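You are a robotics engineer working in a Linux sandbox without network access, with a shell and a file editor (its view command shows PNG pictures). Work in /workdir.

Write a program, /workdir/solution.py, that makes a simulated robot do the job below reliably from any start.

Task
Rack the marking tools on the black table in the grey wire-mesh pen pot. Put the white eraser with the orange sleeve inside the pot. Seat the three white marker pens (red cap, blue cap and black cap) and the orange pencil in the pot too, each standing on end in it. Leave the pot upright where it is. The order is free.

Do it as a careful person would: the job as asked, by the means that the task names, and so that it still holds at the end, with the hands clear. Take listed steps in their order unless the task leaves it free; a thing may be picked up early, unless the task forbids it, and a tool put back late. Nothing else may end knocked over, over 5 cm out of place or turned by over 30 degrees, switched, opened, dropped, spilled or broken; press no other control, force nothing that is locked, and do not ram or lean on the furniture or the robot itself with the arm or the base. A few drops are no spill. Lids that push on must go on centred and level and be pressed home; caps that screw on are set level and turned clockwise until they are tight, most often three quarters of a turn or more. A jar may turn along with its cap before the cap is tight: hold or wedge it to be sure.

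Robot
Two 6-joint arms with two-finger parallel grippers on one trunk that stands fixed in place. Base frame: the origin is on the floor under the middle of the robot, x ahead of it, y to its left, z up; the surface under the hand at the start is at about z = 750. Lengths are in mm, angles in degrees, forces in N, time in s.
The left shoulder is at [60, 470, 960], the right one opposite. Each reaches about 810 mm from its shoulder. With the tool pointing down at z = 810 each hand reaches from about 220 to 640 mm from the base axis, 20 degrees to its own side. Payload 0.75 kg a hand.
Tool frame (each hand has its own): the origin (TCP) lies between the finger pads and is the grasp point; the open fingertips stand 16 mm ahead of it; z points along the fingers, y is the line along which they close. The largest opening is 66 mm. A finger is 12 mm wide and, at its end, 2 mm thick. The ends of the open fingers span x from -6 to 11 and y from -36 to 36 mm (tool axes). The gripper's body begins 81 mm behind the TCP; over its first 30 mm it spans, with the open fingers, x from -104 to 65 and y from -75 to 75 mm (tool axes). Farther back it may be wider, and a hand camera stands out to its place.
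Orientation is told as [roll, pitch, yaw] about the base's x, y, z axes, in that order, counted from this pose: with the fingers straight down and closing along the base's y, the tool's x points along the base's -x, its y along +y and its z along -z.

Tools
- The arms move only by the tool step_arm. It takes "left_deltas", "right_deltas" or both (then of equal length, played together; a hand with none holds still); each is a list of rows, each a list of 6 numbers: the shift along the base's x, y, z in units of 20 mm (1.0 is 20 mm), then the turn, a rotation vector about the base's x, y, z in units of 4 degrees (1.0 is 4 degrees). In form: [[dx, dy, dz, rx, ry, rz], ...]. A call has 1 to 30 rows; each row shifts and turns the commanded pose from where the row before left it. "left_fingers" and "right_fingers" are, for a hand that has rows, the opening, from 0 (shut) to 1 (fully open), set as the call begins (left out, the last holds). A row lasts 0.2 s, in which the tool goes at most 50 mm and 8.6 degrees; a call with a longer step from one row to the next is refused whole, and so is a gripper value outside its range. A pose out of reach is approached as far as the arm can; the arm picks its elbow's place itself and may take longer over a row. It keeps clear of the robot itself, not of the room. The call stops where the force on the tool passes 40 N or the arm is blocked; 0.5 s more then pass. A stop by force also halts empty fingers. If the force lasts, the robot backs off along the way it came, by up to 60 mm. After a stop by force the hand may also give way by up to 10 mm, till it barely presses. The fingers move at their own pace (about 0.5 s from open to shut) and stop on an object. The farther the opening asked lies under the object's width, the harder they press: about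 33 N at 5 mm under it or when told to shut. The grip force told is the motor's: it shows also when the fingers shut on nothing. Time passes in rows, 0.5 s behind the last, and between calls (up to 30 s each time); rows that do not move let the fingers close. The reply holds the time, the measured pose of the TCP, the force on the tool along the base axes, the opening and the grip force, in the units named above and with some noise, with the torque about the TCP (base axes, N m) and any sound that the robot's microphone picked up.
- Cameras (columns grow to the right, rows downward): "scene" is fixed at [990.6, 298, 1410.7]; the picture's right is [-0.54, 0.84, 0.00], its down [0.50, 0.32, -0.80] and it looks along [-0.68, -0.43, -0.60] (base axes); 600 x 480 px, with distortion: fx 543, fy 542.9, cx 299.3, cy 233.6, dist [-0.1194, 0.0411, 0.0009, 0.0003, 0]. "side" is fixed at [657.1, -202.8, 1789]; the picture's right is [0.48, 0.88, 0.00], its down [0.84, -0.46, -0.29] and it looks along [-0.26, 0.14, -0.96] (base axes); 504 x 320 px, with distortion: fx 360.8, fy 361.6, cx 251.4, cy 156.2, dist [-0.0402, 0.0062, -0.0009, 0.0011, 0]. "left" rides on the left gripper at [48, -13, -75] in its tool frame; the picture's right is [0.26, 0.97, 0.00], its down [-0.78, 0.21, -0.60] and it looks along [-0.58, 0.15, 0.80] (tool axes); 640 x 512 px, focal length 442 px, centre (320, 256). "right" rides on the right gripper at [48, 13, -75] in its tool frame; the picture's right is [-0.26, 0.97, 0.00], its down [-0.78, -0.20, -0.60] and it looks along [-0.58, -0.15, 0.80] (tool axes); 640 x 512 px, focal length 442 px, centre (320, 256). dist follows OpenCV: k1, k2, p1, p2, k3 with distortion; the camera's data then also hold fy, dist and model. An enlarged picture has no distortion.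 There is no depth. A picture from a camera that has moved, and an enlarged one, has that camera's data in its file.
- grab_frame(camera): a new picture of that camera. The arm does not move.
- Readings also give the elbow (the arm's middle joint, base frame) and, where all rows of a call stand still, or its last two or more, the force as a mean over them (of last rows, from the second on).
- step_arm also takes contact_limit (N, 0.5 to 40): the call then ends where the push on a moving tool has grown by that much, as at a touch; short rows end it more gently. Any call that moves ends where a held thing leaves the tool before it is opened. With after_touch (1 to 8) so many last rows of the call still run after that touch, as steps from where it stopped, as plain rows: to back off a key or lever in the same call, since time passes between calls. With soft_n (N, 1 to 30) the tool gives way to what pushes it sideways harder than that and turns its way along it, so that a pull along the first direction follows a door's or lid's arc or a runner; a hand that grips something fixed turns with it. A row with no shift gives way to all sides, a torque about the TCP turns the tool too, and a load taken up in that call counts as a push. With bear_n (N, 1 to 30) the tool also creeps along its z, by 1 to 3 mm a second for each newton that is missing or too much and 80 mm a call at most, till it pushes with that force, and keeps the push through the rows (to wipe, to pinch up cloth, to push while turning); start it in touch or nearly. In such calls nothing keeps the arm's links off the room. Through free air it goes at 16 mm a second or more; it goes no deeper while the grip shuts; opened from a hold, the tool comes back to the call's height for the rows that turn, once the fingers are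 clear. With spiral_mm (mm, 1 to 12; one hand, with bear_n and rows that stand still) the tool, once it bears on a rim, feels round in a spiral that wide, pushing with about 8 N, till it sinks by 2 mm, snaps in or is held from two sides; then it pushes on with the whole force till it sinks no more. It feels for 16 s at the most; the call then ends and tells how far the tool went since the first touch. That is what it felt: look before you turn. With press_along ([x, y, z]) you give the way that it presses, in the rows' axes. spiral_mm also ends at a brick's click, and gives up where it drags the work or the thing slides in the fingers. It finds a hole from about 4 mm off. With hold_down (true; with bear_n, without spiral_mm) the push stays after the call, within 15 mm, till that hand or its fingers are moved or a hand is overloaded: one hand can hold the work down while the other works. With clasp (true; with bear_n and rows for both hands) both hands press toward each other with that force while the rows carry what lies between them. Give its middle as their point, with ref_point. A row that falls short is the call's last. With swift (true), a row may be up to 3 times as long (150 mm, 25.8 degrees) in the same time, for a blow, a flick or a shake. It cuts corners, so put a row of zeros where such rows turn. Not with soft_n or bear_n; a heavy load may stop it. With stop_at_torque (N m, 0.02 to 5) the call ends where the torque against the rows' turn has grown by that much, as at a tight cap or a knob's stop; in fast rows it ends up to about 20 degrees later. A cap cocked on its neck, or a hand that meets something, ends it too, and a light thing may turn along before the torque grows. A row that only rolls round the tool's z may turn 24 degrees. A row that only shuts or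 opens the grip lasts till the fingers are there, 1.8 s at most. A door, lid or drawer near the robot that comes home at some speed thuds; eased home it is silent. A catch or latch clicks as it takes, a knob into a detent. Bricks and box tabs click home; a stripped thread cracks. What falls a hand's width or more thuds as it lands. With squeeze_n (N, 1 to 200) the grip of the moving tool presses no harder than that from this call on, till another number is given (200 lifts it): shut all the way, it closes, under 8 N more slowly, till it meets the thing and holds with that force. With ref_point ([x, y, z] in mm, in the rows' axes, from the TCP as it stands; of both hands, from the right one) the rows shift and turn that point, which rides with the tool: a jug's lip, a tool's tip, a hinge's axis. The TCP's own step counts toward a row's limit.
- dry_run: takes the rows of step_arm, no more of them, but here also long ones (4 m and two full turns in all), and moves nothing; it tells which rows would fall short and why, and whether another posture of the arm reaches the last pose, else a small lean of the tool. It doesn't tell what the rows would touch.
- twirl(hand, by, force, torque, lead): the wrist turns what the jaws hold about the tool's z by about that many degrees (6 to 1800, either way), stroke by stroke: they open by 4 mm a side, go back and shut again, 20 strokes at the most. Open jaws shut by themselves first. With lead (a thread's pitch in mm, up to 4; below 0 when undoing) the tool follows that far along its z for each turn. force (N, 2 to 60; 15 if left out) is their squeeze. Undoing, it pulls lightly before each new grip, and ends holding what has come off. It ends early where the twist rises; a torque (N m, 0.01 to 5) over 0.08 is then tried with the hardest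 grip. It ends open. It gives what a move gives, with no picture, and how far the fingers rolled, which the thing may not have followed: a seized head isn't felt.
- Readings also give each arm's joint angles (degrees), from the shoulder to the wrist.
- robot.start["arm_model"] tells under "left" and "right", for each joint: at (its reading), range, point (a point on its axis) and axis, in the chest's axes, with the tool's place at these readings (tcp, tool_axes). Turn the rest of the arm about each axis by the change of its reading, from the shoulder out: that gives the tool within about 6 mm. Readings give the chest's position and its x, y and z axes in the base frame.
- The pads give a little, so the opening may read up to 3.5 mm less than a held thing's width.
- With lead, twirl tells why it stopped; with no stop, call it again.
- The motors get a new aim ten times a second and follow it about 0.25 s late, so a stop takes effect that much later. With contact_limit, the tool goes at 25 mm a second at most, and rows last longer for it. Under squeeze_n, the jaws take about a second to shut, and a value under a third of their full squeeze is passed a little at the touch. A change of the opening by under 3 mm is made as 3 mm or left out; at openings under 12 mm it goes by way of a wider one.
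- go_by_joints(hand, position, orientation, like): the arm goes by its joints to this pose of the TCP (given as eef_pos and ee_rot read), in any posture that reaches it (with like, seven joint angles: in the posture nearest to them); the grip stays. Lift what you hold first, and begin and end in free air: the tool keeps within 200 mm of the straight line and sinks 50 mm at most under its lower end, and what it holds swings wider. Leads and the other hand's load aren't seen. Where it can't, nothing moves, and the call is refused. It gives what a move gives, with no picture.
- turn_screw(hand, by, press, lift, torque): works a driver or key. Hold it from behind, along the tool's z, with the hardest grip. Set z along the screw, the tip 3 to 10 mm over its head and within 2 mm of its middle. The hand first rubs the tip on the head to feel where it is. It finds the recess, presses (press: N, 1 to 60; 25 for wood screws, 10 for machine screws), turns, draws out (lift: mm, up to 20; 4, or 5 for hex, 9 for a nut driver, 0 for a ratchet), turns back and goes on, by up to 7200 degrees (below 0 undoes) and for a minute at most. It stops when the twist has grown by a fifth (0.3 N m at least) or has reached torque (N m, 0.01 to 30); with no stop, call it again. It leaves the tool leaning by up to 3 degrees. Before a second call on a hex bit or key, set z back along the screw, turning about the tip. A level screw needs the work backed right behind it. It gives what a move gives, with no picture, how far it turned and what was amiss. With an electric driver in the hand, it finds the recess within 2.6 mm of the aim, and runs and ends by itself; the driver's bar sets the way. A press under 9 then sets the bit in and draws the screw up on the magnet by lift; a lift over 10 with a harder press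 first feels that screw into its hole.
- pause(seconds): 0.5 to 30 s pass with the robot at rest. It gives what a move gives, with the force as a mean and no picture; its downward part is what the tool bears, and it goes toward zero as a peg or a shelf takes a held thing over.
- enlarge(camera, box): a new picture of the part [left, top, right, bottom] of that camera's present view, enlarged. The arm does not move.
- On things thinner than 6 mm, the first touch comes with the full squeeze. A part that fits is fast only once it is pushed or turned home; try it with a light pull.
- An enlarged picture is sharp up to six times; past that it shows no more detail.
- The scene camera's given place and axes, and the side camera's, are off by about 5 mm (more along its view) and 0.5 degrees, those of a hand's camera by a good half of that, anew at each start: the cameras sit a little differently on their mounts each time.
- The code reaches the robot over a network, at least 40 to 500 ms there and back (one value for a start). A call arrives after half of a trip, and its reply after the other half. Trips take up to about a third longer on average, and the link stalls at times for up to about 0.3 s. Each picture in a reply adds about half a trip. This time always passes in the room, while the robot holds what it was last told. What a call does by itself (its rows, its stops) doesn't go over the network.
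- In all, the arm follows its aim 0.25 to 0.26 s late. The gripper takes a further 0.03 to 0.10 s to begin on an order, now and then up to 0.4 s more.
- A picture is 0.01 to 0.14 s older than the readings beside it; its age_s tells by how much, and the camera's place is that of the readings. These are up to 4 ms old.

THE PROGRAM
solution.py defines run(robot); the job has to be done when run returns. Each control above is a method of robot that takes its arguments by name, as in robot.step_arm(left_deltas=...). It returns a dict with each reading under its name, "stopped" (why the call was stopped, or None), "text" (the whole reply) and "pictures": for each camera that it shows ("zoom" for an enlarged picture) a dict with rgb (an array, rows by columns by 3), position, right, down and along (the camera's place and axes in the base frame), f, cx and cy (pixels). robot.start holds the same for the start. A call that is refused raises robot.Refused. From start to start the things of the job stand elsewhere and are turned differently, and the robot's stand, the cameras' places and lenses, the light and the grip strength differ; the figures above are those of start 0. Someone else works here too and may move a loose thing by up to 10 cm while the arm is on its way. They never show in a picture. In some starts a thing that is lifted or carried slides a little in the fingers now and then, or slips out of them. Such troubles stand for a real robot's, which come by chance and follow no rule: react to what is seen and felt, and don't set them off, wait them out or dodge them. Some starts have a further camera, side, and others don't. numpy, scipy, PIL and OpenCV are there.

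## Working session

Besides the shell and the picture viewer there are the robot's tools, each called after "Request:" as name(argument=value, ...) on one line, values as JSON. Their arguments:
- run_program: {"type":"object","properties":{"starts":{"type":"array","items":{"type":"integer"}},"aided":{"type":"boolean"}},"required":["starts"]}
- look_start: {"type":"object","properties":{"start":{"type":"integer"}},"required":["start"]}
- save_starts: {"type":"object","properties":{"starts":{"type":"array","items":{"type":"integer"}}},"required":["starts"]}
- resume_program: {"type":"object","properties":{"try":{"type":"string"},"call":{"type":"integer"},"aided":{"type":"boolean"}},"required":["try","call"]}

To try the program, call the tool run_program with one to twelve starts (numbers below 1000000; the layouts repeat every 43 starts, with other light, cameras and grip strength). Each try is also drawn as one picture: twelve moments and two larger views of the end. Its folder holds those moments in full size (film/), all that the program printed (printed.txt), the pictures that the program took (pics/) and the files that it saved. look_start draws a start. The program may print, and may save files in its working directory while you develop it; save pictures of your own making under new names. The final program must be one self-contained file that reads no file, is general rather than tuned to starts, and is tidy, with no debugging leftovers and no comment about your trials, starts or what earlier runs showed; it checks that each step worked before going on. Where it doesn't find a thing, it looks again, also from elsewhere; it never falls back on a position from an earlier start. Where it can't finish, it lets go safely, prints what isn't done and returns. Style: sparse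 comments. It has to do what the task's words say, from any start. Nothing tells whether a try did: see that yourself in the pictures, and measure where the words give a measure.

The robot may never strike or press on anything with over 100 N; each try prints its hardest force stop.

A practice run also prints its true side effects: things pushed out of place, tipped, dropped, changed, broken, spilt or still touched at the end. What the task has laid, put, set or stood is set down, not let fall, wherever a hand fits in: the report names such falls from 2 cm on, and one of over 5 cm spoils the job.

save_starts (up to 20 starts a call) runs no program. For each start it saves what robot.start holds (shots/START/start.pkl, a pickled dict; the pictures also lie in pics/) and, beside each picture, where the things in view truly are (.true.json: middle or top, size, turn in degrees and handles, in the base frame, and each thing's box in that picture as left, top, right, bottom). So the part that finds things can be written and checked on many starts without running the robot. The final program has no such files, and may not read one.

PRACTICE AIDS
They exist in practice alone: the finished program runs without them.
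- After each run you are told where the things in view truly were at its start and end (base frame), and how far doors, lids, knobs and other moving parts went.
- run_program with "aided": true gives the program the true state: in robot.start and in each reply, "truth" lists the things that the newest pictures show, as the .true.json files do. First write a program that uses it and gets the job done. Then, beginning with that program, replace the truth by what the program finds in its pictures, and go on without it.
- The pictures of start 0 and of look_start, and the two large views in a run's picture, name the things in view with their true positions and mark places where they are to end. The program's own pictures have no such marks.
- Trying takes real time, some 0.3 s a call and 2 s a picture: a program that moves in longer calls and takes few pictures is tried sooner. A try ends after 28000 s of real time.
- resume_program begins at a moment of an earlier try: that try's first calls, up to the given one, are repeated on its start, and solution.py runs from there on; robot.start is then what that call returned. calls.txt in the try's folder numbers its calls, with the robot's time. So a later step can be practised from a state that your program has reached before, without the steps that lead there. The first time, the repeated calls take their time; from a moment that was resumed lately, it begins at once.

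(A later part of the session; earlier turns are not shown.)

```bash
cd /workdir/dev && cat a_geom.py b_view.py c_model.py
```

```text
import copy
import itertools
import math

import cv2
import numpy as np
from scipy.spatial.distance import cdist
from scipy.spatial.transform import Rotation

TABLE = 750.0
UP = np.array([0.0, 0.0, 1.0])
DOWN = np.diag([-1.0, 1.0, -1.0])
HANDS = ("left", "right")
rad = math.radians
norm = np.linalg.norm


def vec(*values):
    return np.array(values, float)


def unit(v):
    return v / (norm(v, axis=-1, keepdims=True) + 1e-12)


def rot_y(a):
    c, s = math.cos(a), math.sin(a)
    return np.array([[c, 0, s], [0, 1, 0], [-s, 0, c]])


def rot_z(a):
    c, s = math.cos(a), math.sin(a)
    return np.array([[c, -s, 0], [s, c, 0], [0, 0, 1]])


def rot_of(v):
    return cv2.Rodrigues(np.asarray(v, float))[0]


def turn_of(R):
    v = vec(R[2, 1] - R[1, 2], R[0, 2] - R[2, 0], R[1, 0] - R[0, 1]) / 2
    s, c = math.sqrt(v @ v), (R[0, 0] + R[1, 1] + R[2, 2] - 1) / 2
    return v * math.atan2(s, c) / max(s, 1e-15) if c > -0.9 else Rotation.from_matrix(R).as_rotvec()


def turn_between(a, b):
    axis = np.cross(a, b)
    return unit(axis) * math.atan2(norm(axis), a @ b)


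def heading(v):
    return math.atan2(v[1], v[0])


def wrap(a):
    return (a + math.pi) % (2 * math.pi) - math.pi


def bearing(a):
    return vec(math.cos(a), math.sin(a), 0)


def grid(reach, step):
    t = np.arange(-round(reach / step), round(reach / step) + 1) * step
    return np.stack(np.meshgrid(t, t), -1).reshape(-1, 2)


def spread(*values):
    """The covariance of a pose from its standard deviations in mm and degrees."""
    return np.diag(np.maximum(np.r_[values[:3], np.radians(values[3:])], 1e-4) ** 2)


class Pose:
    def __init__(self, p=(0, 0, 0), R=None):
        self.p = np.array(p, float)
        self.R = np.eye(3) if R is None else R

    def __matmul__(self, other):
        return Pose(self.p + self.R @ other.p, self.R @ other.R)

    def __call__(self, points):
        return np.asarray(points, float) @ self.R.T + self.p

    def inv(self):
        return Pose(-self.R.T @ self.p, self.R.T)

    def moved(self, shift, turn=None):
        return Pose(self.p + shift, self.R if turn is None else rot_of(turn) @ self.R)

    def minus(self, other):
        return np.r_[self.p - other.p, turn_of(self.R @ other.R.T)]

    def toward(self, other, share):
        d = other.minus(self) * share
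        return self.moved(d[:3], d[3:])


# ---------------------------------------------------------------- pictures

WHITE, GREY, RED, BLUE, ORANGE, DARK = range(6)
BRIGHT = 95


def layers_of(rgb):
    r, g, b = cv2.split(rgb)
    grey = (r + g + b) / 3
    return np.stack([np.minimum(np.minimum(r, g), b), grey, r - np.maximum(g, b), b - r,
                     np.minimum(r, 1.3 * g) - b, -np.maximum(np.maximum(r, g), b)])


def sample(image, uv):
    flat = uv.reshape(-1, uv.shape[-2], 2).astype(np.float32) if uv.ndim > 2 else uv[None].astype(np.float32)
    out = cv2.remap(image, flat, None, cv2.INTER_LINEAR, borderMode=cv2.BORDER_REPLICATE)
    return out.reshape(uv.shape[:-1] + image.shape[2:])


def behind(eye, points, balls):
    centres, rays = balls[:, :3] - eye, points - eye
    along = unit(rays) @ centres.T
    inside = balls[:, 3] ** 2 - (centres ** 2).sum(1) + along ** 2
    return ((inside > 0) & (along > 0) & (along < norm(rays, axis=1)[:, None] - 2)).any(1)


class View:
    def __init__(self, picture, camera):
        self.camera = camera
        self.rgb = np.asarray(picture["rgb"])[..., :3].astype(np.float32)
        axes = np.c_[picture["right"], picture["down"], picture["along"]]
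        self.told = self.pose = Pose(picture["position"], Rotation.from_matrix(axes).as_matrix())
        self.f = vec(picture["f"], picture.get("fy", picture["f"]))
        self.c = vec(picture["cx"], picture["cy"])
        self.dist = picture.get("dist")
        self.size = vec(self.rgb.shape[1], self.rgb.shape[0])
        self.clear = np.ones(self.rgb.shape[:2], np.float32)
        self.clear[[0, 1, -2, -1]] = 0
        self.clear[:, [0, 1, -2, -1]] = 0
        self.blockers = {}
        self.cache = {}

    def pixels(self, points):
        d = (np.asarray(points) - self.pose.p) @ self.pose.R
        xy = np.clip(d[..., :2] / np.maximum(d[..., 2:], 1.0), -4, 4)
        if self.dist is not None:
            k1, k2, p1, p2, k3 = self.dist
            x, y = xy[..., 0], xy[..., 1]
            r = np.minimum(x * x + y * y, 1.2)
            g = 1 + r * (k1 + r * (k2 + r * k3))
            xy = np.stack([x * g + 2 * p1 * x * y + p2 * (r + 2 * x * x),
                           y * g + p1 * (r + 2 * y * y) + 2 * p2 * x * y], -1)
        return xy * self.f + self.c

    def scale(self, points):
        """Pixels to the millimetre."""
        return self.f[0] / np.maximum((points - self.pose.p) @ self.pose.R[:, 2], 20.0)

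    def shows(self, uv):
        return sample(self.clear, uv) > 0.9

    def blocked(self, points, name):
        """Which points lie behind the balls that stand for other things."""
        balls = [b for owner, b in self.blockers.items() if owner != name]
        return behind(self.pose.p, points, np.vstack(balls)) if balls else np.zeros(len(points), bool)

    def layers(self, blur):
        if blur not in self.cache:
            self.cache[blur] = layers_of(cv2.GaussianBlur(self.rgb, (0, 0), blur))
        return self.cache[blur]

    def hide(self, points, margin=3):
        uv = np.clip(self.pixels(points), -3000, 3000)
        hull = cv2.convexHull(uv.round().astype(np.int32))
        cv2.fillConvexPoly(self.clear, hull, 0)
        cv2.polylines(self.clear, [hull], True, 0, 2 * margin + 1)

    def without(self, things):
        """The same view with these things, each a set of balls, blanked out."""
        view = copy.copy(self)
        view.clear = self.clear.copy()
        for balls in things:
            view.hide(np.vstack([balls[:, :3] + (balls[:, 3:] + 3) * way for way in np.r_[np.eye(3), -np.eye(3)]]), 2)
        return view


# ---------------------------------------------------------------- shapes
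# An outline is a table of rows: point, tangent, outward direction, layer, weight, ridge width.

def outline_rows(points, tangent, outward, layer, weight=1.0, ridge=0.0):
    rows = np.empty((len(points), 12))
    rows[:, :3], rows[:, 3:6], rows[:, 6:9] = points, tangent, outward
    rows[:, 9:] = layer, weight, ridge
    return rows


class Rod:
    """Round about its x axis. Sides are (from, to, radii, layer), rings (place, radius, way, layer, is an end)."""

    def __init__(self, length, radius, sides, rings):
        self.length, self.radius, self.sides, self.rings = length, radius, sides, rings
        self.rest, self.half = radius, vec(length / 2, radius, radius)
        x = np.linspace(-1, 1, int(length / max(radius, 5)) + 1) * (length / 2 - 0.7 * radius)
        self.balls = np.c_[x, 0 * x, 0 * x, 0 * x + radius]

    def outline(self, eye):
        x = vec(1, 0, 0)
        away = max(math.hypot(eye[1], eye[2]), self.radius + 1)
        front = unit(vec(0, eye[1], eye[2]))
        side = np.cross(x, front)
        out = []
        for s0, s1, r0, r1, layer in self.sides:
            t = np.linspace(0, 1, max(2, int((s1 - s0) / 4)))[:, None]
            s, r = s0 + (s1 - s0) * t, r0 + (r1 - r0) * t
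            for sign in (-1, 1):
                n = sign * side * np.sqrt(1 - (r / away) ** 2) + front * r / away
                tangent = x + n * (r1 - r0) / (s1 - s0)
                out.append(outline_rows(s * x + r * n, tangent, n, layer, 0.4 if layer == DARK else 1))
        for s, r, way, layer, end in self.rings:
            faces_eye = end and (eye[0] - s) * way > 0
            limit = 0.75 * math.acos(r / away * (-1 if faces_eye else 1))
            a = np.linspace(-limit, limit, 7 if r > 5 else 3)[:, None]
            n = (-front if faces_eye else front) * np.cos(a) + side * np.sin(a)
            out.append(outline_rows(s * x + r * n, np.cross(x, n), way * x, layer, 0.4 if layer == DARK else 1))
        return np.vstack(out)


def marker(colour):
    sides = [(-57, 16, 8.55, 8.55, WHITE), (24, 61, 8.9, 8.9, colour), (-66, -61, 8.55, 8.55, colour)]
    rings = [(-59.5, 8.55, -1, WHITE, False), (18.5, 8.55, 1, WHITE, False),
             (-67.5, 8.4, -1, colour, True), (67.3, 7.2, 1, colour, True)]
    if colour != DARK:
        rings.append((21.2, 8.9, -1, colour, False))
    return Rod(135, 9, sides, rings)


def pencil():
    sides = [(-45, 44, 3.75, 3.75, ORANGE), (49, 57, 2.9, 1.5, GREY), (-62.5, -59.5, 3.2, 3.2, GREY)]
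    rings = [(-47.5, 3.7, -1, ORANGE, False), (-64, 2.4, -1, GREY, True), (60, 0.9, 1, GREY, False)]
    return Rod(128, 3.6, sides, rings)


class Eraser:
    length, radius, rest, half = 62, 11, 6, vec(31, 11, 6)
    balls = np.array([(x, y, 0, 6.5) for x in np.linspace(-26, 26, 9) for y in (-5.5, 0, 5.5)])

    # Boxes: from, to, half width, half height, layer, and the ends that belong to them.
    parts = ((-30.3, 7.3, 11.2, 6.1, ORANGE, ()), (7.3, 30.8, 10.6, 5.6, WHITE, (1,)), (-30.8, -30.3, 10.6, 5.6, WHITE, (-1,)))

    def __init__(self):
        self.edges = []
        for x0, x1, hy, hz, layer, capped in self.parts:
            mid, half, axes = vec((x0 + x1) / 2, 0, 0), vec((x1 - x0) / 2, hy, hz), np.eye(3)
            for k, a, b in itertools.product(np.flatnonzero(half > 2), (-1, 1), (-1, 1)):
                faces = axes[(k + 1) % 3] * a, axes[(k + 2) % 3] * b
                t = np.linspace(-1, 1, int(half[k] / 1.7))[:, None] * (half[k] - 2)
                points = mid + sum(faces) * half + t * axes[k]
                shown = [n[0] in capped if n[0] else half[0] > 2 for n in faces]
                self.edges.append((points[0], faces, shown, [outline_rows(points, axes[k], n, layer) for n in faces[::-1]]))

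    def outline(self, eye):
        out = []
        for point, faces, shown, rows in self.edges:
            seen = [show and (eye - point) @ n > 0 for n, show in zip(faces, shown)]
            if seen[0] != seen[1]:
                out.append(rows[int(seen[1])])
        return np.vstack(out)


class Pot:
    radius, inner, height, floor, rest = 41, 37.5, 98, 4, 0
    balls = np.array([(*(39.3 * bearing(rad(a))[:2]), z, 2) for a in range(0, 360, 20) for z in (0, 97)])

    def outline(self, eye):
        a = np.linspace(0, 2 * math.pi, 60, endpoint=False)
        n = np.c_[np.cos(a), np.sin(a), 0 * a]
        tangent = np.cross(UP, n)
        return np.vstack([outline_rows(39.3 * n + 97.6 * UP, tangent, n, GREY, 1, 3.0),
                          outline_rows(40.7 * n + 10.8 * UP, tangent, n, GREY, 0.7)])


CAPS = {"red marker": RED, "blue marker": BLUE, "black marker": DARK}
SHAPES = {"pot": Pot(), "eraser": Eraser(), "pencil": pencil(), **{name: marker(cap) for name, cap in CAPS.items()}}
TOOLS = [name for name in SHAPES if name != "pot"]
POT = SHAPES["pot"]


def placed(balls, pose):
    return np.c_[pose(balls[:, :3]), balls[:, 3]]


def depths(balls, others):
    """How deep each of these balls lies in any of the others."""
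    return (balls[:, 3:] + others[:, 3] - cdist(balls[:, :3], others[:, :3])).max(1)


def lying(name, x, y, yaw):
    return Pose((x, y, TABLE + SHAPES[name].rest), rot_z(yaw))


def resting(name, pose):
    """The nearest pose in which a thing rests on the table."""
    if name != "eraser":
        return lying(name, *pose.p[:2], heading(pose.R[:, 0]))
    k = np.argmax(np.abs(pose.R[2]))
    R = rot_of(turn_between(pose.R[:, k] * np.sign(pose.R[2, k]), UP)) @ pose.R
    return Pose((*pose.p[:2], TABLE + Eraser.half[k]), R)


def on_end(pose):
    return abs(pose.R[2, 0]) > 0.7


def ends(name, pose):
    """The lower and the upper end of a thing."""
    half = pose.R[:, 0] * math.copysign(SHAPES[name].length / 2, pose.R[2, 0])
    return pose.p - half, pose.p + half


class Trace:
    """An outline as it falls in a picture."""

    def __init__(self, view, name, pose):
        rows = SHAPES[name].outline(pose.inv()(view.pose.p))
        self.view, self.points = view, rows[:, :3]
        self.layer, self.full = rows[:, 9].astype(int), rows[:, 10].sum()
        world = pose(np.stack([rows[:, :3], rows[:, :3] + 0.2 * rows[:, 3:6], rows[:, :3] + 0.2 * rows[:, 6:9]]))
        uv, ahead, out = view.pixels(world)
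        normal = unit((ahead - uv)[:, ::-1] * (1, -1))
        self.uv, self.normal = uv, normal * np.sign(((out - uv) * normal).sum(1) + 1e-12)[:, None]
        scale = view.scale(world[0])
        self.ridge = rows[:, 11] * scale
        self.weight = rows[:, 10] * (scale < view.f[0] / 21) * ~view.blocked(world[0], name)

    def contrast(self, uv, reach, blur):
        """How much the places uv (points x tries x 2) look like this outline."""
        stack = self.view.layers(blur)
        out = np.zeros(uv.shape[:2], np.float32)
        for layer in np.unique(self.layer):
            k = self.layer == layer
            ridge = self.ridge[k].max() > 0
            step = (self.normal[k] * (np.maximum(0.5 * self.ridge[k] + 0.8 * reach, 1.5)[:, None]
                                      if ridge else reach))[:, None]
            inner, outer = sample(stack[layer], uv[k] - step), sample(stack[layer], uv[k] + step)
            level = sample(stack[GREY], uv[k])
            if ridge:
                out[k] = (level - 0.35 * (inner + outer) - 0.3 * np.maximum(inner, outer)) / (0.2 * level + 10)
            else:
                out[k] = (inner - outer) / (0.25 * level + (8 if layer == DARK else 14))
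        return out

    def votes(self, reach=1.5, blur=0.8):
        """For each point, how far the picture confirms it and how much it counts."""
        inner, outer = (sample(self.view.layers(blur)[WHITE], self.uv + way * reach * self.normal) for way in (-1, 1))
        white_on_white = (self.layer == WHITE) & (outer > BRIGHT) & (inner > 0.45 * outer) & (inner < 1.3 * outer)
        votes = np.tanh(self.contrast(self.uv[:, None], reach, blur))[:, 0]
        return votes, self.view.shows(self.uv) * self.weight * ~white_on_white

    def in_sight(self):
        return (self.view.shows(self.uv) * self.weight).sum() / self.full

    def match(self, reach=1.5, blur=0.8):
        """How well the visible outline is confirmed, its weakest colour counting extra."""
        votes, seen = self.votes(reach, blur)
        parts = [self.layer == layer for layer in np.unique(self.layer) if layer not in (DARK, GREY)]
        parts = [votes[k] @ seen[k] / seen[k].sum() for k in parts if seen[k].sum() > 5]
        whole = votes @ seen / max(seen.sum(), 0.3 * self.full)
        told = seen.sum() / max(self.in_sight() * self.full, 1)
        return (0.6 * whole + 0.4 * min(parts + [whole])) * (0.65 + 0.35 * told)

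    def edges(self, span):
        """Nearest fitting edges within span pixels: model points, picture places, normals, weights."""
        t = np.arange(-span, span + 0.1, 0.5)
        uv = self.uv[:, None] + t[None, :, None] * self.normal[:, None]
        raw = self.contrast(uv, 1.5, 0.8)
        seen = self.view.shows(uv)
        best = np.argmax(np.minimum(raw, 1 + 0.1 * raw) * seen * np.exp(-0.5 * (t / span) ** 2), 1)
        rows = np.arange(len(raw))
        for _ in range(3):
            best = np.clip(best, 1, len(t) - 2)
            best = best + np.argmax(np.stack([raw[rows, best + i] for i in (-1, 0, 1)]), 0) - 1
        ok = (best > 0) & (best < len(t) - 1)
        best = np.clip(best, 1, len(t) - 2)
        a, b, c = (raw[rows, best + i] for i in (-1, 0, 1))
        offset = t[best] + 0.5 * np.clip(0.5 * (a - c) / np.minimum(a - 2 * b + c, -1e-6), -1, 1)
        weight = self.weight * np.clip(b, 0, 1) * ok * seen[rows, best] * (b > 0.15)
        k = weight > 0
        return self.points[k], (self.uv + offset[:, None] * self.normal)[k], self.normal[k], weight[k]


def fit(sights, place, cov, spans, seen_at=None):
    """Fits outlines to edges. A sight is (view, name); place(d) gives their poses for a change d of covariance cov.

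    Returns the change, its new covariance and how far it strains the old one."""
    n = len(cov)
    root = np.linalg.cholesky(cov + 1e-13 * np.eye(n))
    z, H = np.zeros(n), np.eye(n)
    for span in spans:
        poses = place(root @ z)
        found = [Trace(view, name, pose).edges(span) for (view, name), pose in zip(sights, seen_at or poses)]
        twists = np.array([[b.minus(a) for a, b in zip(poses, place(root @ (z + 0.01 * e)))] for e in np.eye(n)]) / 0.01
        for soft in (99, 99, 20, 5, 2) if seen_at else (span / 2, span / 4, span / 8):
            H, g = np.eye(n), z.copy()
            for k, pose in enumerate(place(root @ z)):
                (points, uv, normal, weight), view = found[k], sights[k][0]
                if len(points) < 4:
                    continue
                X = pose(points)
                miss = ((view.pixels(X + np.r_[np.zeros((1, 3)), 0.05 * np.eye(3)][:, None]) - uv) * normal).sum(2)
                slope = (miss[1:] - miss[0]).T / 0.05
                J = np.c_[slope, np.cross(X - pose.p, slope)] @ twists[:, k].T
                noise = np.hypot(0.6, 0.2 * view.scale(X))
                w = weight / (6 * noise ** 2) / (1 + (miss[0] / np.maximum(soft, noise)) ** 2)
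                H += J.T @ (J * w[:, None])
                g += J.T @ (w * miss[0])
            z = z - np.linalg.solve(H, g)
        seen_at = None
    return root @ z, root @ np.linalg.inv(H) @ root.T, z @ z


def refine(views, name, pose, cov, slack=4.0):
    """The pose near this one that fits the views best; slack is how far off it may be, in mm."""
    span = float(np.clip(slack * max(view.scale(pose.p) for view in views), 3, 14))
    d = fit([(view, name) for view in views], lambda d: [pose.moved(d[:3], d[3:])] * len(views),
            cov, (span, span / 2 + 1, 2.5))[0]
    return pose.moved(d[:3], d[3:])


# Cross sections of a finger: tool z, least and greatest x, inner and outer face from the gap's side.
FINGER = np.array([(16, -3, 8, 0, 2), (-30, -20, 18.5, 4.6, 24), (-38, -23, 20.5, 5.4, 26),
                   (-42, -25, 27, 5.8, 27), (-50, -26, 31, 6.6, 27.5), (-56, -22, 29, 7.2, 27.5)])


def finger_corners(section, side, opening):
    z, x0, x1, y0, y1 = section
    return [(x, side * (opening / 2 + y), z) for x in (x0, x1) for y in (y0, y1)]


def hide_fingers(view, tool, opening):
    for side in (-1, 1):
        for a, b in zip(FINGER, FINGER[1:]):
            view.hide(tool(finger_corners(a, side, opening) + finger_corners(b, side, opening)), 5)
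```

```bash
cd /workdir/dev && cat d_search.py e_kin.py f_belief.py
```

```text
# ---------------------------------------------------------------- searching the table

AREA_MIDDLE, AREA_HALF = vec(480, 0), vec(350, 680)
HANDY_MIDDLE, HANDY_HALF = vec(465, 0), vec(255, 440)
CELL = 2.0


def plan_view(view, centre, half, z):
    """The picture laid on the level z, in a box about centre."""
    x, y = (c + np.arange(-int(h / CELL), int(h / CELL) + 1) * CELL for c, h in zip(centre, half))
    points = np.stack(np.broadcast_arrays(x[None], y[:, None], z), -1)
    uv = view.pixels(points)
    zoom = view.scale(np.r_[centre, z]) * CELL
    rgb = cv2.GaussianBlur(view.rgb, (0, 0), min(0.4 * zoom, 2)) if zoom > 1.5 else view.rgb
    seen = view.shows(uv) & ((points - view.pose.p) @ view.pose.R[:, 2] > 30)
    return sample(rgb, uv), seen, points[..., :2]


def pot_places(view, centre, half, count):
    total = 0
    for z, share in ((97.6, 1.0), (10.8, 0.6)):
        rgb, seen, points = plan_view(view, centre, half + 50, TABLE + z)
        level = np.log(rgb.mean(2) + 12)
        thin = cv2.morphologyEx(level, cv2.MORPH_TOPHAT, np.ones((7, 7), np.uint8))
        r = np.hypot(*grid(50, CELL).T).reshape(51, 51)
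        ring, beside = np.exp(-((r - 39.3) / 1.8) ** 2), np.exp(-((r - 47) / 2.5) ** 2)
        kernel = (ring / ring.sum() - beside / beside.sum()).astype(np.float32)
        total = total + share * cv2.filter2D(np.minimum(thin, 0.45) * seen, -1, kernel)
    total, points, out = total[25:-25, 25:-25], points[25:-25, 25:-25], []
    for _ in range(count):
        at = points[np.unravel_index(np.argmax(total), total.shape)]
        out.append(lying("pot", *at, 0))
        total[norm(points - at, axis=-1) < 14] = -9
    return out


class Turned:
    """Plan views turned so that things at one angle lie along their rows."""

    def __init__(self, maps, degrees):
        h, w = maps[0].shape
        c, s = abs(math.cos(rad(degrees))), abs(math.sin(rad(degrees)))
        size = (int(w * c + h * s), int(w * s + h * c))
        self.warp = cv2.getRotationMatrix2D((w / 2, h / 2), degrees, 1)
        self.warp[:, 2] += (size[0] - w) / 2, (size[1] - h) / 2
        self.maps = [cv2.warpAffine(m, self.warp, size, borderMode=cv2.BORDER_REPLICATE) for m in maps]
        self.size, self.means, self.way = (w, h), {}, 1

    def box(self, layer, x, length, width, y=0):
        key = layer, int(length / CELL) | 1, int(width / CELL) | 1
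        if key not in self.means:
            self.means[key] = cv2.blur(self.maps[layer], key[1:])
        return np.roll(self.means[key], (-round(y / CELL), -round(self.way * x / CELL)), (0, 1))

    def stripe(self, layer, x, length, width, beside, full):
        out = np.maximum(self.box(layer, x, length, width, beside), self.box(layer, x, length, width, -beside))
        return np.minimum((self.box(layer, x, length, width) - out) / full, 1)

    def likeness(self, name):
        box, stripe = self.box, self.stripe
        if name == "pencil":
            parts = [stripe(ORANGE, x, 22, 2, 10, 0.6) for x in (-37, -12, 12, 37)]
            beyond = np.maximum(box(ORANGE, 70, 12, 2), box(ORANGE, -62, 12, 2))
            score = 0.5 * np.min(parts, 0) + 0.5 * np.mean(parts, 0) - 0.2 * beyond
        else:
            barrel = np.sort([stripe(WHITE, x, 24, 6, 18, 0.7) for x in (-45, -20, 4)], 0)
            ends = np.minimum(box(WHITE, 8, 14, 6) - box(WHITE, 30, 14, 6), box(WHITE, -49, 14, 6) - box(WHITE, -69, 14, 6))
            score = 0.3 * barrel[0] + 0.18 * barrel[1] + 0.12 * barrel[2] + 0.4 * np.minimum(ends, 1)
            cap = stripe(CAPS[name], 44, 38, 6, 18, 1.0 if name == "black marker" else 0.5)
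            on_paper = np.min([box(WHITE, x, 24, 6) for x in (-45, -20, 4)], 0) - math.log(BRIGHT)
            score = np.maximum(score, 0.7 * np.minimum(cap, 4 * on_paper))
            if name == "black marker":
                tints = [stripe(layer, x, 34, 6, 18, 0.4) for layer in (RED, BLUE) for x in (44, -85)]
                score -= 0.5 * np.maximum(np.max(tints, 0), 0)
            else:
                score = np.minimum(0.5 * (score + cap), 2 * cap)
        return cv2.warpAffine(score, self.warp, self.size, flags=cv2.WARP_INVERSE_MAP | cv2.INTER_LINEAR)


def lying_places(view, names, centre, half, count):
    rgb, seen, points = plan_view(view, centre, half + 90, TABLE + 7)
    if not seen.any():
        return {name: [] for name in names}
    stack = layers_of(rgb)
    level = stack[GREY] + 25
    maps = [np.log(stack[WHITE] + 15), np.log(level), *(stack[[RED, BLUE, ORANGE]] / level), -np.log(level)]
    maps = [np.where(seen, m, np.median(m[seen])).astype(np.float32) for m in maps]
    best = {name: (np.full(seen.shape, -9, np.float32), np.zeros(seen.shape)) for name in names}
    for degrees in range(0, 180, 5):
        turned = Turned(maps, degrees)
        for turned.way in (1, -1):
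            for name, (top, yaw) in best.items():
                score = turned.likeness(name)
                yaw[score > top] = rad(degrees) + (turned.way < 0) * math.pi
                np.maximum(top, score, out=top)
    out = {name: [] for name in names}
    for name, (top, yaw) in best.items():
        top, yaw, at = (a[45:-45, 45:-45] for a in (top, yaw, points))
        for _ in range(count):
            k = np.unravel_index(np.argmax(top), top.shape)
            if top[k] > 0.15:
                out[name].append(lying(name, *at[k], yaw[k]))
            offset = np.abs((at - at[k]) @ rot_z(yaw[k])[:2, :2])
            top[(offset[..., 0] < 0.5 * SHAPES[name].length) & (offset[..., 1] < 14)] = -9
    return out


def eraser_places(view, centre, half, count):
    """For each patch of orange, the best few ways in which the eraser may rest there."""
    rgb, seen, points = plan_view(view, centre, half, TABLE + 10)
    stack = layers_of(rgb)
    orange = (stack[ORANGE] / (stack[GREY] + 25) * seen).clip(0, 0.6)
    patch = cv2.blur(cv2.erode(orange, np.ones((3, 3))), (7, 7)) - cv2.morphologyEx(orange, cv2.MORPH_OPEN, np.ones((23, 23)))
    postures = (np.eye(3), rot_of((math.pi / 2, 0, 0)), rot_y(math.pi / 2), rot_y(-math.pi / 2))
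    out = []
    for _ in range(count):
        k = np.unravel_index(np.argmax(patch), patch.shape)
        near = norm(points - points[k], axis=-1) < 36
        if patch[k] > 0.08:
            ray = vec(*np.average(points[near], 0, np.minimum(orange[near], 0.9 * patch[k]) ** 4), TABLE + 10) - view.pose.p
            out.append([])
            for posture in postures:
                guesses = [resting("eraser", Pose(R=rot_z(yaw) @ posture)) for yaw in np.radians(np.arange(0, 360, 12))]
                sleeves = [guess(vec(-11.5, 0, 0)) for guess in guesses]
                guesses = [guess.moved(view.pose.p + ray * (sleeve[2] - view.pose.p[2]) / ray[2] - sleeve)
                           for guess, sleeve in zip(guesses, sleeves)]
                out[-1] += sorted(guesses, key=lambda guess: -agreement([view], "eraser", guess, 2.5))[:2]
        patch[near] = -9
    return out


def twin(name, pose):
    """The pose end for end that is easily mistaken for this one."""
    return pose @ Pose(({"black marker": -41.0, "pencil": -1.5}[name], 0, 0), rot_z(math.pi))


def strip(view, pose, x0, x1, ys, name=None):
    """Mean colours along lines beside a thing's axis, as seen from the camera; with its name, only where nothing is in front."""
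    side = unit(np.cross(pose.R[:, 0], pose.p - view.pose.p))
    points = pose.p + np.linspace(x0, x1, 12)[None, :, None] * pose.R[:, 0] + ys[:, None, None] * side
    uv = view.pixels(points)
    seen = view.shows(uv).all(0) & (not name or ~view.blocked(points.mean(0), name))
    return sample(view.rgb, uv)[:, seen].mean(1) if seen.sum() > 5 else None


def right_way_round(view, name, pose):
    """Positive as far as the view speaks for this pose rather than its twin."""
    marks = []
    for option in (pose, twin(name, pose)):
        if name == "pencil":
            ends = [strip(view, option, *x, np.linspace(-1.5, 1.5, 3), name) for x in ((46, 55), (-56, -49))]
            if any(end is None for end in ends):
                return 0.0
            warmth = [(end[:, 0] - end[:, 2]).mean() / (end.mean() + 25) for end in ends]
            marks.append(4 * (warmth[0] - warmth[1]))
        else:
            across = strip(view, option, 34, 62, np.arange(-13, 13.1, 1), name)
            if across is None:
                return 0.0
            marks.append(math.log(np.log(across.mean(1) + 8).std() + 0.02))
    return marks[0] - marks[1]


def settle(view, name, pose, doubt=0.0):
    """Fits a thing that rests on the table; doubt is how far off the camera's height may be."""
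    tilt = doubt / 2.5
    pose = refine([view], name, pose, spread(6, 6, doubt, tilt, tilt, 0 if name == "pot" else 6))
    return Trace(view, name, pose).match(), pose


def slide(view, name, pose, doubt=0.0):
    """Like settle, but first moves a lying thing along its length, about which its long edges tell nothing."""
    best = settle(view, name, pose, doubt)
    if name == "pot" or on_end(pose):
        return best
    options = [best[1] @ Pose((x, 0, 0)) for x in range(-22, 23, 2) if abs(x) > 2]
    other = settle(view, name, max(options, key=lambda option: agreement([view], name, option, 1.2)), doubt)
    return other if other[0] > best[0] + 0.04 else best


def search(view, names, centre=None, reach=0, doubt=0.0, count=3):
    """For each name, the places on the table where it may be, as (match, pose), best first."""
    centre, half = (AREA_MIDDLE, AREA_HALF) if centre is None else (centre[:2], vec(reach, reach))
    pens = [name for name in names if name not in ("pot", "eraser")]
    places = lying_places(view, pens, centre, half, count) if pens else {}
    for name in pens:
        variants = [Pose((x, 0, 0)) for x in (-8, 0, 8)] if name == "pencil" else [Pose(), Pose((88, 0, 0), rot_z(math.pi))]
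        places[name] = [[pose @ variant for variant in variants] for pose in places[name]]
    if "pot" in names:
        places["pot"] = [[pose] for pose in pot_places(view, centre, half, count)]
    if "eraser" in names:
        places["eraser"] = eraser_places(view, centre, half + 30, count + 1)
    out = {}
    for name, groups in places.items():
        out[name] = []
        for group in groups:
            pose = max((settle(view, name, pose, doubt) for pose in group), key=lambda e: e[0] + 0.07 * (e[1].R[2, 2] > 0.7))[1]
            match, pose = slide(view, name, pose, doubt)
            if name in ("pencil", "black marker") and right_way_round(view, name, pose) < 0:
                match, pose = settle(view, name, twin(name, pose), doubt)
            remote = (np.abs(pose.p[:2] - HANDY_MIDDLE) - HANDY_HALF).max()
            out[name].append((match - np.clip(remote / 150, 0, 0.2), pose))
        out[name].sort(key=lambda entry: -entry[0])
    return out


def agreement(views, name, pose, tolerance=0.0):
    """The match over several views, each counting as far as it has the thing in sight."""
    total, weight = 0.0, 0.0
    for view in views:
        trace, reach = Trace(view, name, pose), float(np.clip(tolerance * view.scale(pose.p), 1.5, 7))
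        share = min(trace.in_sight(), 0.6)
        total += share * trace.match(reach, 0.8 if reach < 2.5 else 1.6 if reach < 5 else 3.0)
        weight += share
    return total / max(weight, 0.3)


def pursue(views, name, guesses, cov, allowed=lambda pose: True):
    """Tries guessed poses on the views and fits the best few; the first guess is favoured."""
    scores = np.array([agreement(views, name, pose, 2.2) for pose in guesses])
    tips = np.array([pose(np.diag(SHAPES[name].half)[:2]).ravel() for pose in guesses])
    best, k = (-1.0, guesses[0]), 0
    for attempt in range(min(7, len(guesses))):
        pose = refine(views, name, guesses[k], cov)
        score = agreement(views, name, pose)
        if score > best[0] + (0.06 if best[0] > 0 and attempt else 0) and allowed(pose):
            best = (score, pose)
        scores[norm(tips - tips[k], axis=1) < 5] = -9
        k = np.argmax(scores)
    return best


def clutter_of(view, things):
    """Plan maps of where the table is bare, and of where something bright lies that is none of these things."""
    rgb, seen, points = plan_view(view, AREA_MIDDLE, AREA_HALF, TABLE + 4)
    level = np.log(cv2.GaussianBlur(rgb, (0, 0), 1.0).mean(2) + 15)
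    usual = np.median(level[seen & (np.abs(points - (430, 0)) < (150, 400)).all(2)])
    ground = np.minimum(cv2.morphologyEx(level, cv2.MORPH_OPEN, np.ones((31, 31), np.uint8)), usual + 0.35)
    bright = (level - ground > 0.6) & plan_view(view.without(things), AREA_MIDDLE, AREA_HALF, TABLE + 4)[1]
    return seen & ~bright, cv2.morphologyEx(bright.astype(np.uint8), cv2.MORPH_OPEN, np.ones((3, 3))) > 0


class Margin:
    """How far points lie inside the marked part of a plan map."""

    def __init__(self, marked):
        self.depth = CELL * np.minimum(cv2.distanceTransform(marked.astype(np.uint8), cv2.DIST_L2, 3), 99)

    def __call__(self, points):
        return sample(self.depth, (points[..., :2] - AREA_MIDDLE + AREA_HALF) / CELL)


# ---------------------------------------------------------------- arm geometry

UPPER, FORE, HAND, BEND = 305.9, 300.0, 199.7, rad(11.25)
SIDE = {"left": 1, "right": -1}
SHOULDER = {hand: vec(60, 470 * side, 960) for hand, side in SIDE.items()}
LEAST = np.radians([-170, -98, 39, -168, 16, -168])
MOST = np.radians([170, 68.5, 165, 168, 121, 168])
EASY = np.radians([10, 10, 20, 25, 20, 25])


def chain(hand, q):
    """Elbow, wrist and tool pose."""
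    waist = rot_z(q[0])
    elbow = SHOULDER[hand] + UPPER * (waist @ rot_y(q[1] + BEND)[:, 2])
    fore = waist @ rot_y(q[1] + q[2])
    wrist = elbow + FORE * fore[:, 2]
    R = fore @ rot_z(q[3]) @ rot_y(q[4]) @ rot_z(q[5])
    return elbow, wrist, Pose(wrist + HAND * R[:, 2], R)


def solve(hand, tool):
    x, y, z = tool.p - HAND * tool.R[:, 2] - SHOULDER[hand]
    d = math.sqrt(x * x + y * y + z * z)
    if not 60 < d < UPPER + FORE:
        return None
    waist, line = math.atan2(y, x), math.atan2(math.hypot(x, y), z)
    above = math.acos((UPPER ** 2 + d * d - FORE ** 2) / (2 * UPPER * d))
    below = math.acos((FORE ** 2 + d * d - UPPER ** 2) / (2 * FORE * d))
    M = (rot_z(waist) @ rot_y(line + below)).T @ tool.R
    return vec(waist, line - above - BEND, above + below + BEND, math.atan2(M[1, 2], M[0, 2]),
               math.atan2(math.hypot(M[0, 2], M[1, 2]), M[2, 2]), math.atan2(M[2, 1], -M[2, 0]))


def awkwardness(q):
    """Grows near the joints' limits, a stretched elbow and a straight wrist."""
    room = -1 if q is None else np.minimum(q - LEAST, MOST - q)
    return math.inf if np.min(room) < 0 else float((np.maximum(1 - room / EASY, 0) ** 2).sum())


def loads(q):
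    """The levers by which gravity bends each joint."""
    sp, cp = math.sin(q[1] + q[2]), math.cos(q[1] + q[2])
    s4, c4, s5, c5 = math.sin(q[3]), math.cos(q[3]), math.sin(q[4]), math.cos(q[4])
    shoulder = 0.95 * math.sin(q[1] + BEND) + 0.7 * sp + 0.4 * (cp * c4 * s5 + sp * c5)
    return vec(0, shoulder, sp, -sp * s4 * s5, cp * s5 + c4 * sp * c5, 0)


def pointing(azimuth, tilt):
    return rot_z(azimuth) @ rot_y(-tilt) @ DOWN


def finger_points(opening):
    z = vec(16, 11, 6, 1, -4, -9, -14, -20, -26, -33, -42, -50, -58)
    x0, x1, y0, y1 = (np.interp(-z, -FINGER[:, 0], FINGER[:, k]) for k in range(1, 5))
    return np.vstack([np.c_[x, side * (opening / 2 + y), z, 0 * z]
                      for side in (-1, 1) for x in (x0, (x0 + x1) / 2, x1) for y in (y0, y1)])


def finger_balls(opening):
    return np.array([(2, side * (opening / 2 + y), z, r) for side in (-1, 1)
                     for y, z, r in ((2, 10, 7), (6, -4, 12), (13, -24, 19), (17, -48, 27))])


def body_balls(hand):
    rail = [(0, y, -88, 23) for y in np.linspace(-60, 60, 7)]
    return np.array(rail + [(50, -13 * SIDE[hand], -79, 15), (-52, 0, -112, 30), (-80, 0, -112, 32),
                            (0, 0, -125, 40), (0, 0, -160, 42), (0, 0, -200, 50)])


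def link_balls(hand, q):
    elbow, wrist, _ = chain(hand, q)
    t = np.linspace(0, 0.86, 7)[:, None]
    return np.c_[elbow + t * (wrist - elbow), np.full(len(t), 40)]


# ---------------------------------------------------------------- what is known

# Joint offsets, base shift, give of the joints under load, and the camera's seat on the hand.
ARM_DOUBT = np.r_[np.radians([0.7, 0.6, 0.6, 2.4, 2.4, 2.4]), 7, 7, 4, np.radians([0, 0.3, 0.3, 0.2, 0.2, 0]),
                  2.2, 2.2, 3.5, np.radians([0.25] * 3)]
ARM_FLEX = np.radians([0, 0, 0, 0.2, 0.15, 0])
ARM_SLACK = spread(0.8, 0.8, 1.0, 0.2, 0.2, 0.15)
CAMERA_DOUBT = spread(8, 8, 8, 0.7, 0.7, 0.7)


def on_table(name, reach, turn):
    return spread(reach, reach, 0.2, 0.1, 0.1, 0 if name == "pot" else turn)


class Belief:
    """One Gaussian over the errors of arms and cameras and over the poses of the things."""

    def __init__(self):
        sizes = {hand: len(ARM_DOUBT) for hand in HANDS}
        sizes.update(dict.fromkeys([hand + " slack" for hand in HANDS] + ["scene", "side"] + list(SHAPES), 6))
        ends = np.cumsum(list(sizes.values()))
        self.slot = {key: np.arange(end - size, end) for (key, size), end in zip(sizes.items(), ends)}
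        self.x, self.P = np.zeros(ends[-1]), np.zeros((ends[-1],) * 2)
        self.base, self.holder, self.q, self.mount = {}, {}, {}, {}
        for hand in HANDS:
            self.reset(hand, np.diag(ARM_DOUBT ** 2))
            self.reset(hand + " slack", ARM_SLACK)
        for camera in ("scene", "side"):
            self.reset(camera, CAMERA_DOUBT)

    def reset(self, key, cov):
        k = self.slot[key]
        self.x[k], self.P[k], self.P[:, k] = 0, 0, 0
        self.P[np.ix_(k, k)] = cov

    def loosen(self, key, cov):
        self.P[np.ix_(self.slot[key], self.slot[key])] += cov

    def arm_at(self, hand, q):
        keep = math.exp(-norm(q - self.q.get(hand, q)) / rad(40))
        k = self.slot[hand + " slack"]
        self.x[k] *= keep
        self.P[k] *= keep
        self.P[:, k] *= keep
        self.loosen(hand + " slack", (1 - keep ** 2) * ARM_SLACK)
        self.q[hand] = q

    def put(self, name, pose, cov, hand=None):
        """Starts a thing afresh: in the room, or in the tool frame of a hand."""
        self.base[name], self.holder[name] = pose, hand
        self.reset(name, cov)

    def drop(self, name):
        self.base.pop(name, None)
        self.holder.pop(name, None)

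    def bend(self, hand, q, x):
        k = x[self.slot[hand]]
        return k[:6] + (ARM_FLEX + k[9:15]) * loads(q)

    def tool(self, hand, x=None, q=None):
        """Where the tool truly is at these joint readings."""
        x, q = self.x if x is None else x, self.q[hand] if q is None else q
        slack = x[self.slot[hand + " slack"]]
        return chain(hand, q + self.bend(hand, q, x))[2].moved(x[self.slot[hand][6:9]] + slack[:3], slack[3:])

    def joints(self, hand, tool):
        """The joint readings at which the tool is truly there."""
        slack = self.x[self.slot[hand + " slack"]]
        q = solve(hand, tool.moved(-self.x[self.slot[hand][6:9]] - slack[:3], -slack[3:]))
        return None if q is None else q - self.bend(hand, q, self.x)

    def camera(self, view, x=None):
        x = self.x if x is None else x
        error = x[self.slot[view.camera][-6:]]
        if view.camera not in HANDS:
            return view.told.moved(error[:3], error[3:])
        return self.tool(view.camera, x) @ self.mount[view.camera] @ Pose(error[:3], rot_of(error[3:]))

    def own_pose(self, name, x=None):
        d = (self.x if x is None else x)[self.slot[name]]
        return self.base[name].moved(d[:3], d[3:])

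    def pose(self, name, x=None):
        hand = self.holder[name]
        return self.tool(hand, x) @ self.own_pose(name, x) if hand else self.own_pose(name, x)

    def balls(self, skip=()):
        return {name: placed(SHAPES[name].balls, self.pose(name)) for name in self.base
                if name != "pot" and name not in skip}

    def apparent(self, view, names):
        """The slots that bear on these things in this view, and their poses in it as those change."""
        carriers = {view.camera} | {self.holder[name] for name in names if self.holder[name]}
        keys = sorted(carriers) + [hand + " slack" for hand in HANDS if hand in carriers] + list(names)
        k = np.concatenate([self.slot[key] for key in keys])
        k = k[np.diag(self.P)[k] > 0]

        def place(d):
            x = self.x.copy()
            x[k] += d
            back = view.pose @ self.camera(view, x).inv()
            return [back @ self.pose(name, x) for name in names]

        return k, place

    def doubt(self, view, name):
        """The covariance of a thing's pose as this view would show it."""
        k, place = self.apparent(view, [name])
        here = place(np.zeros(len(k)))[0]
        J = np.array([place(1e-4 * e)[0].minus(here) for e in np.eye(len(k))]).T / 1e-4
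        return J @ self.P[np.ix_(k, k)] @ J.T

    def learn(self, view, found, limit=40):
        """Takes in the things found in a view, unless that strains what is known beyond the limit."""
        k, place = self.apparent(view, list(found))
        before = self.P[np.ix_(k, k)]
        d, after, strain = fit([(view, name) for name in found], place, before, (3, 4, 2.5), list(found.values()))
        if strain > limit:
            return False
        scale = np.sqrt(np.diag(before))
        gain = np.linalg.solve(before / np.outer(scale, scale), self.P[k] / scale[:, None]).T / scale
        self.x += gain @ d
        self.P -= gain @ (before - after) @ gain.T
        self.P = (self.P + self.P.T) / 2
        view.pose = self.camera(view)
        return True
```

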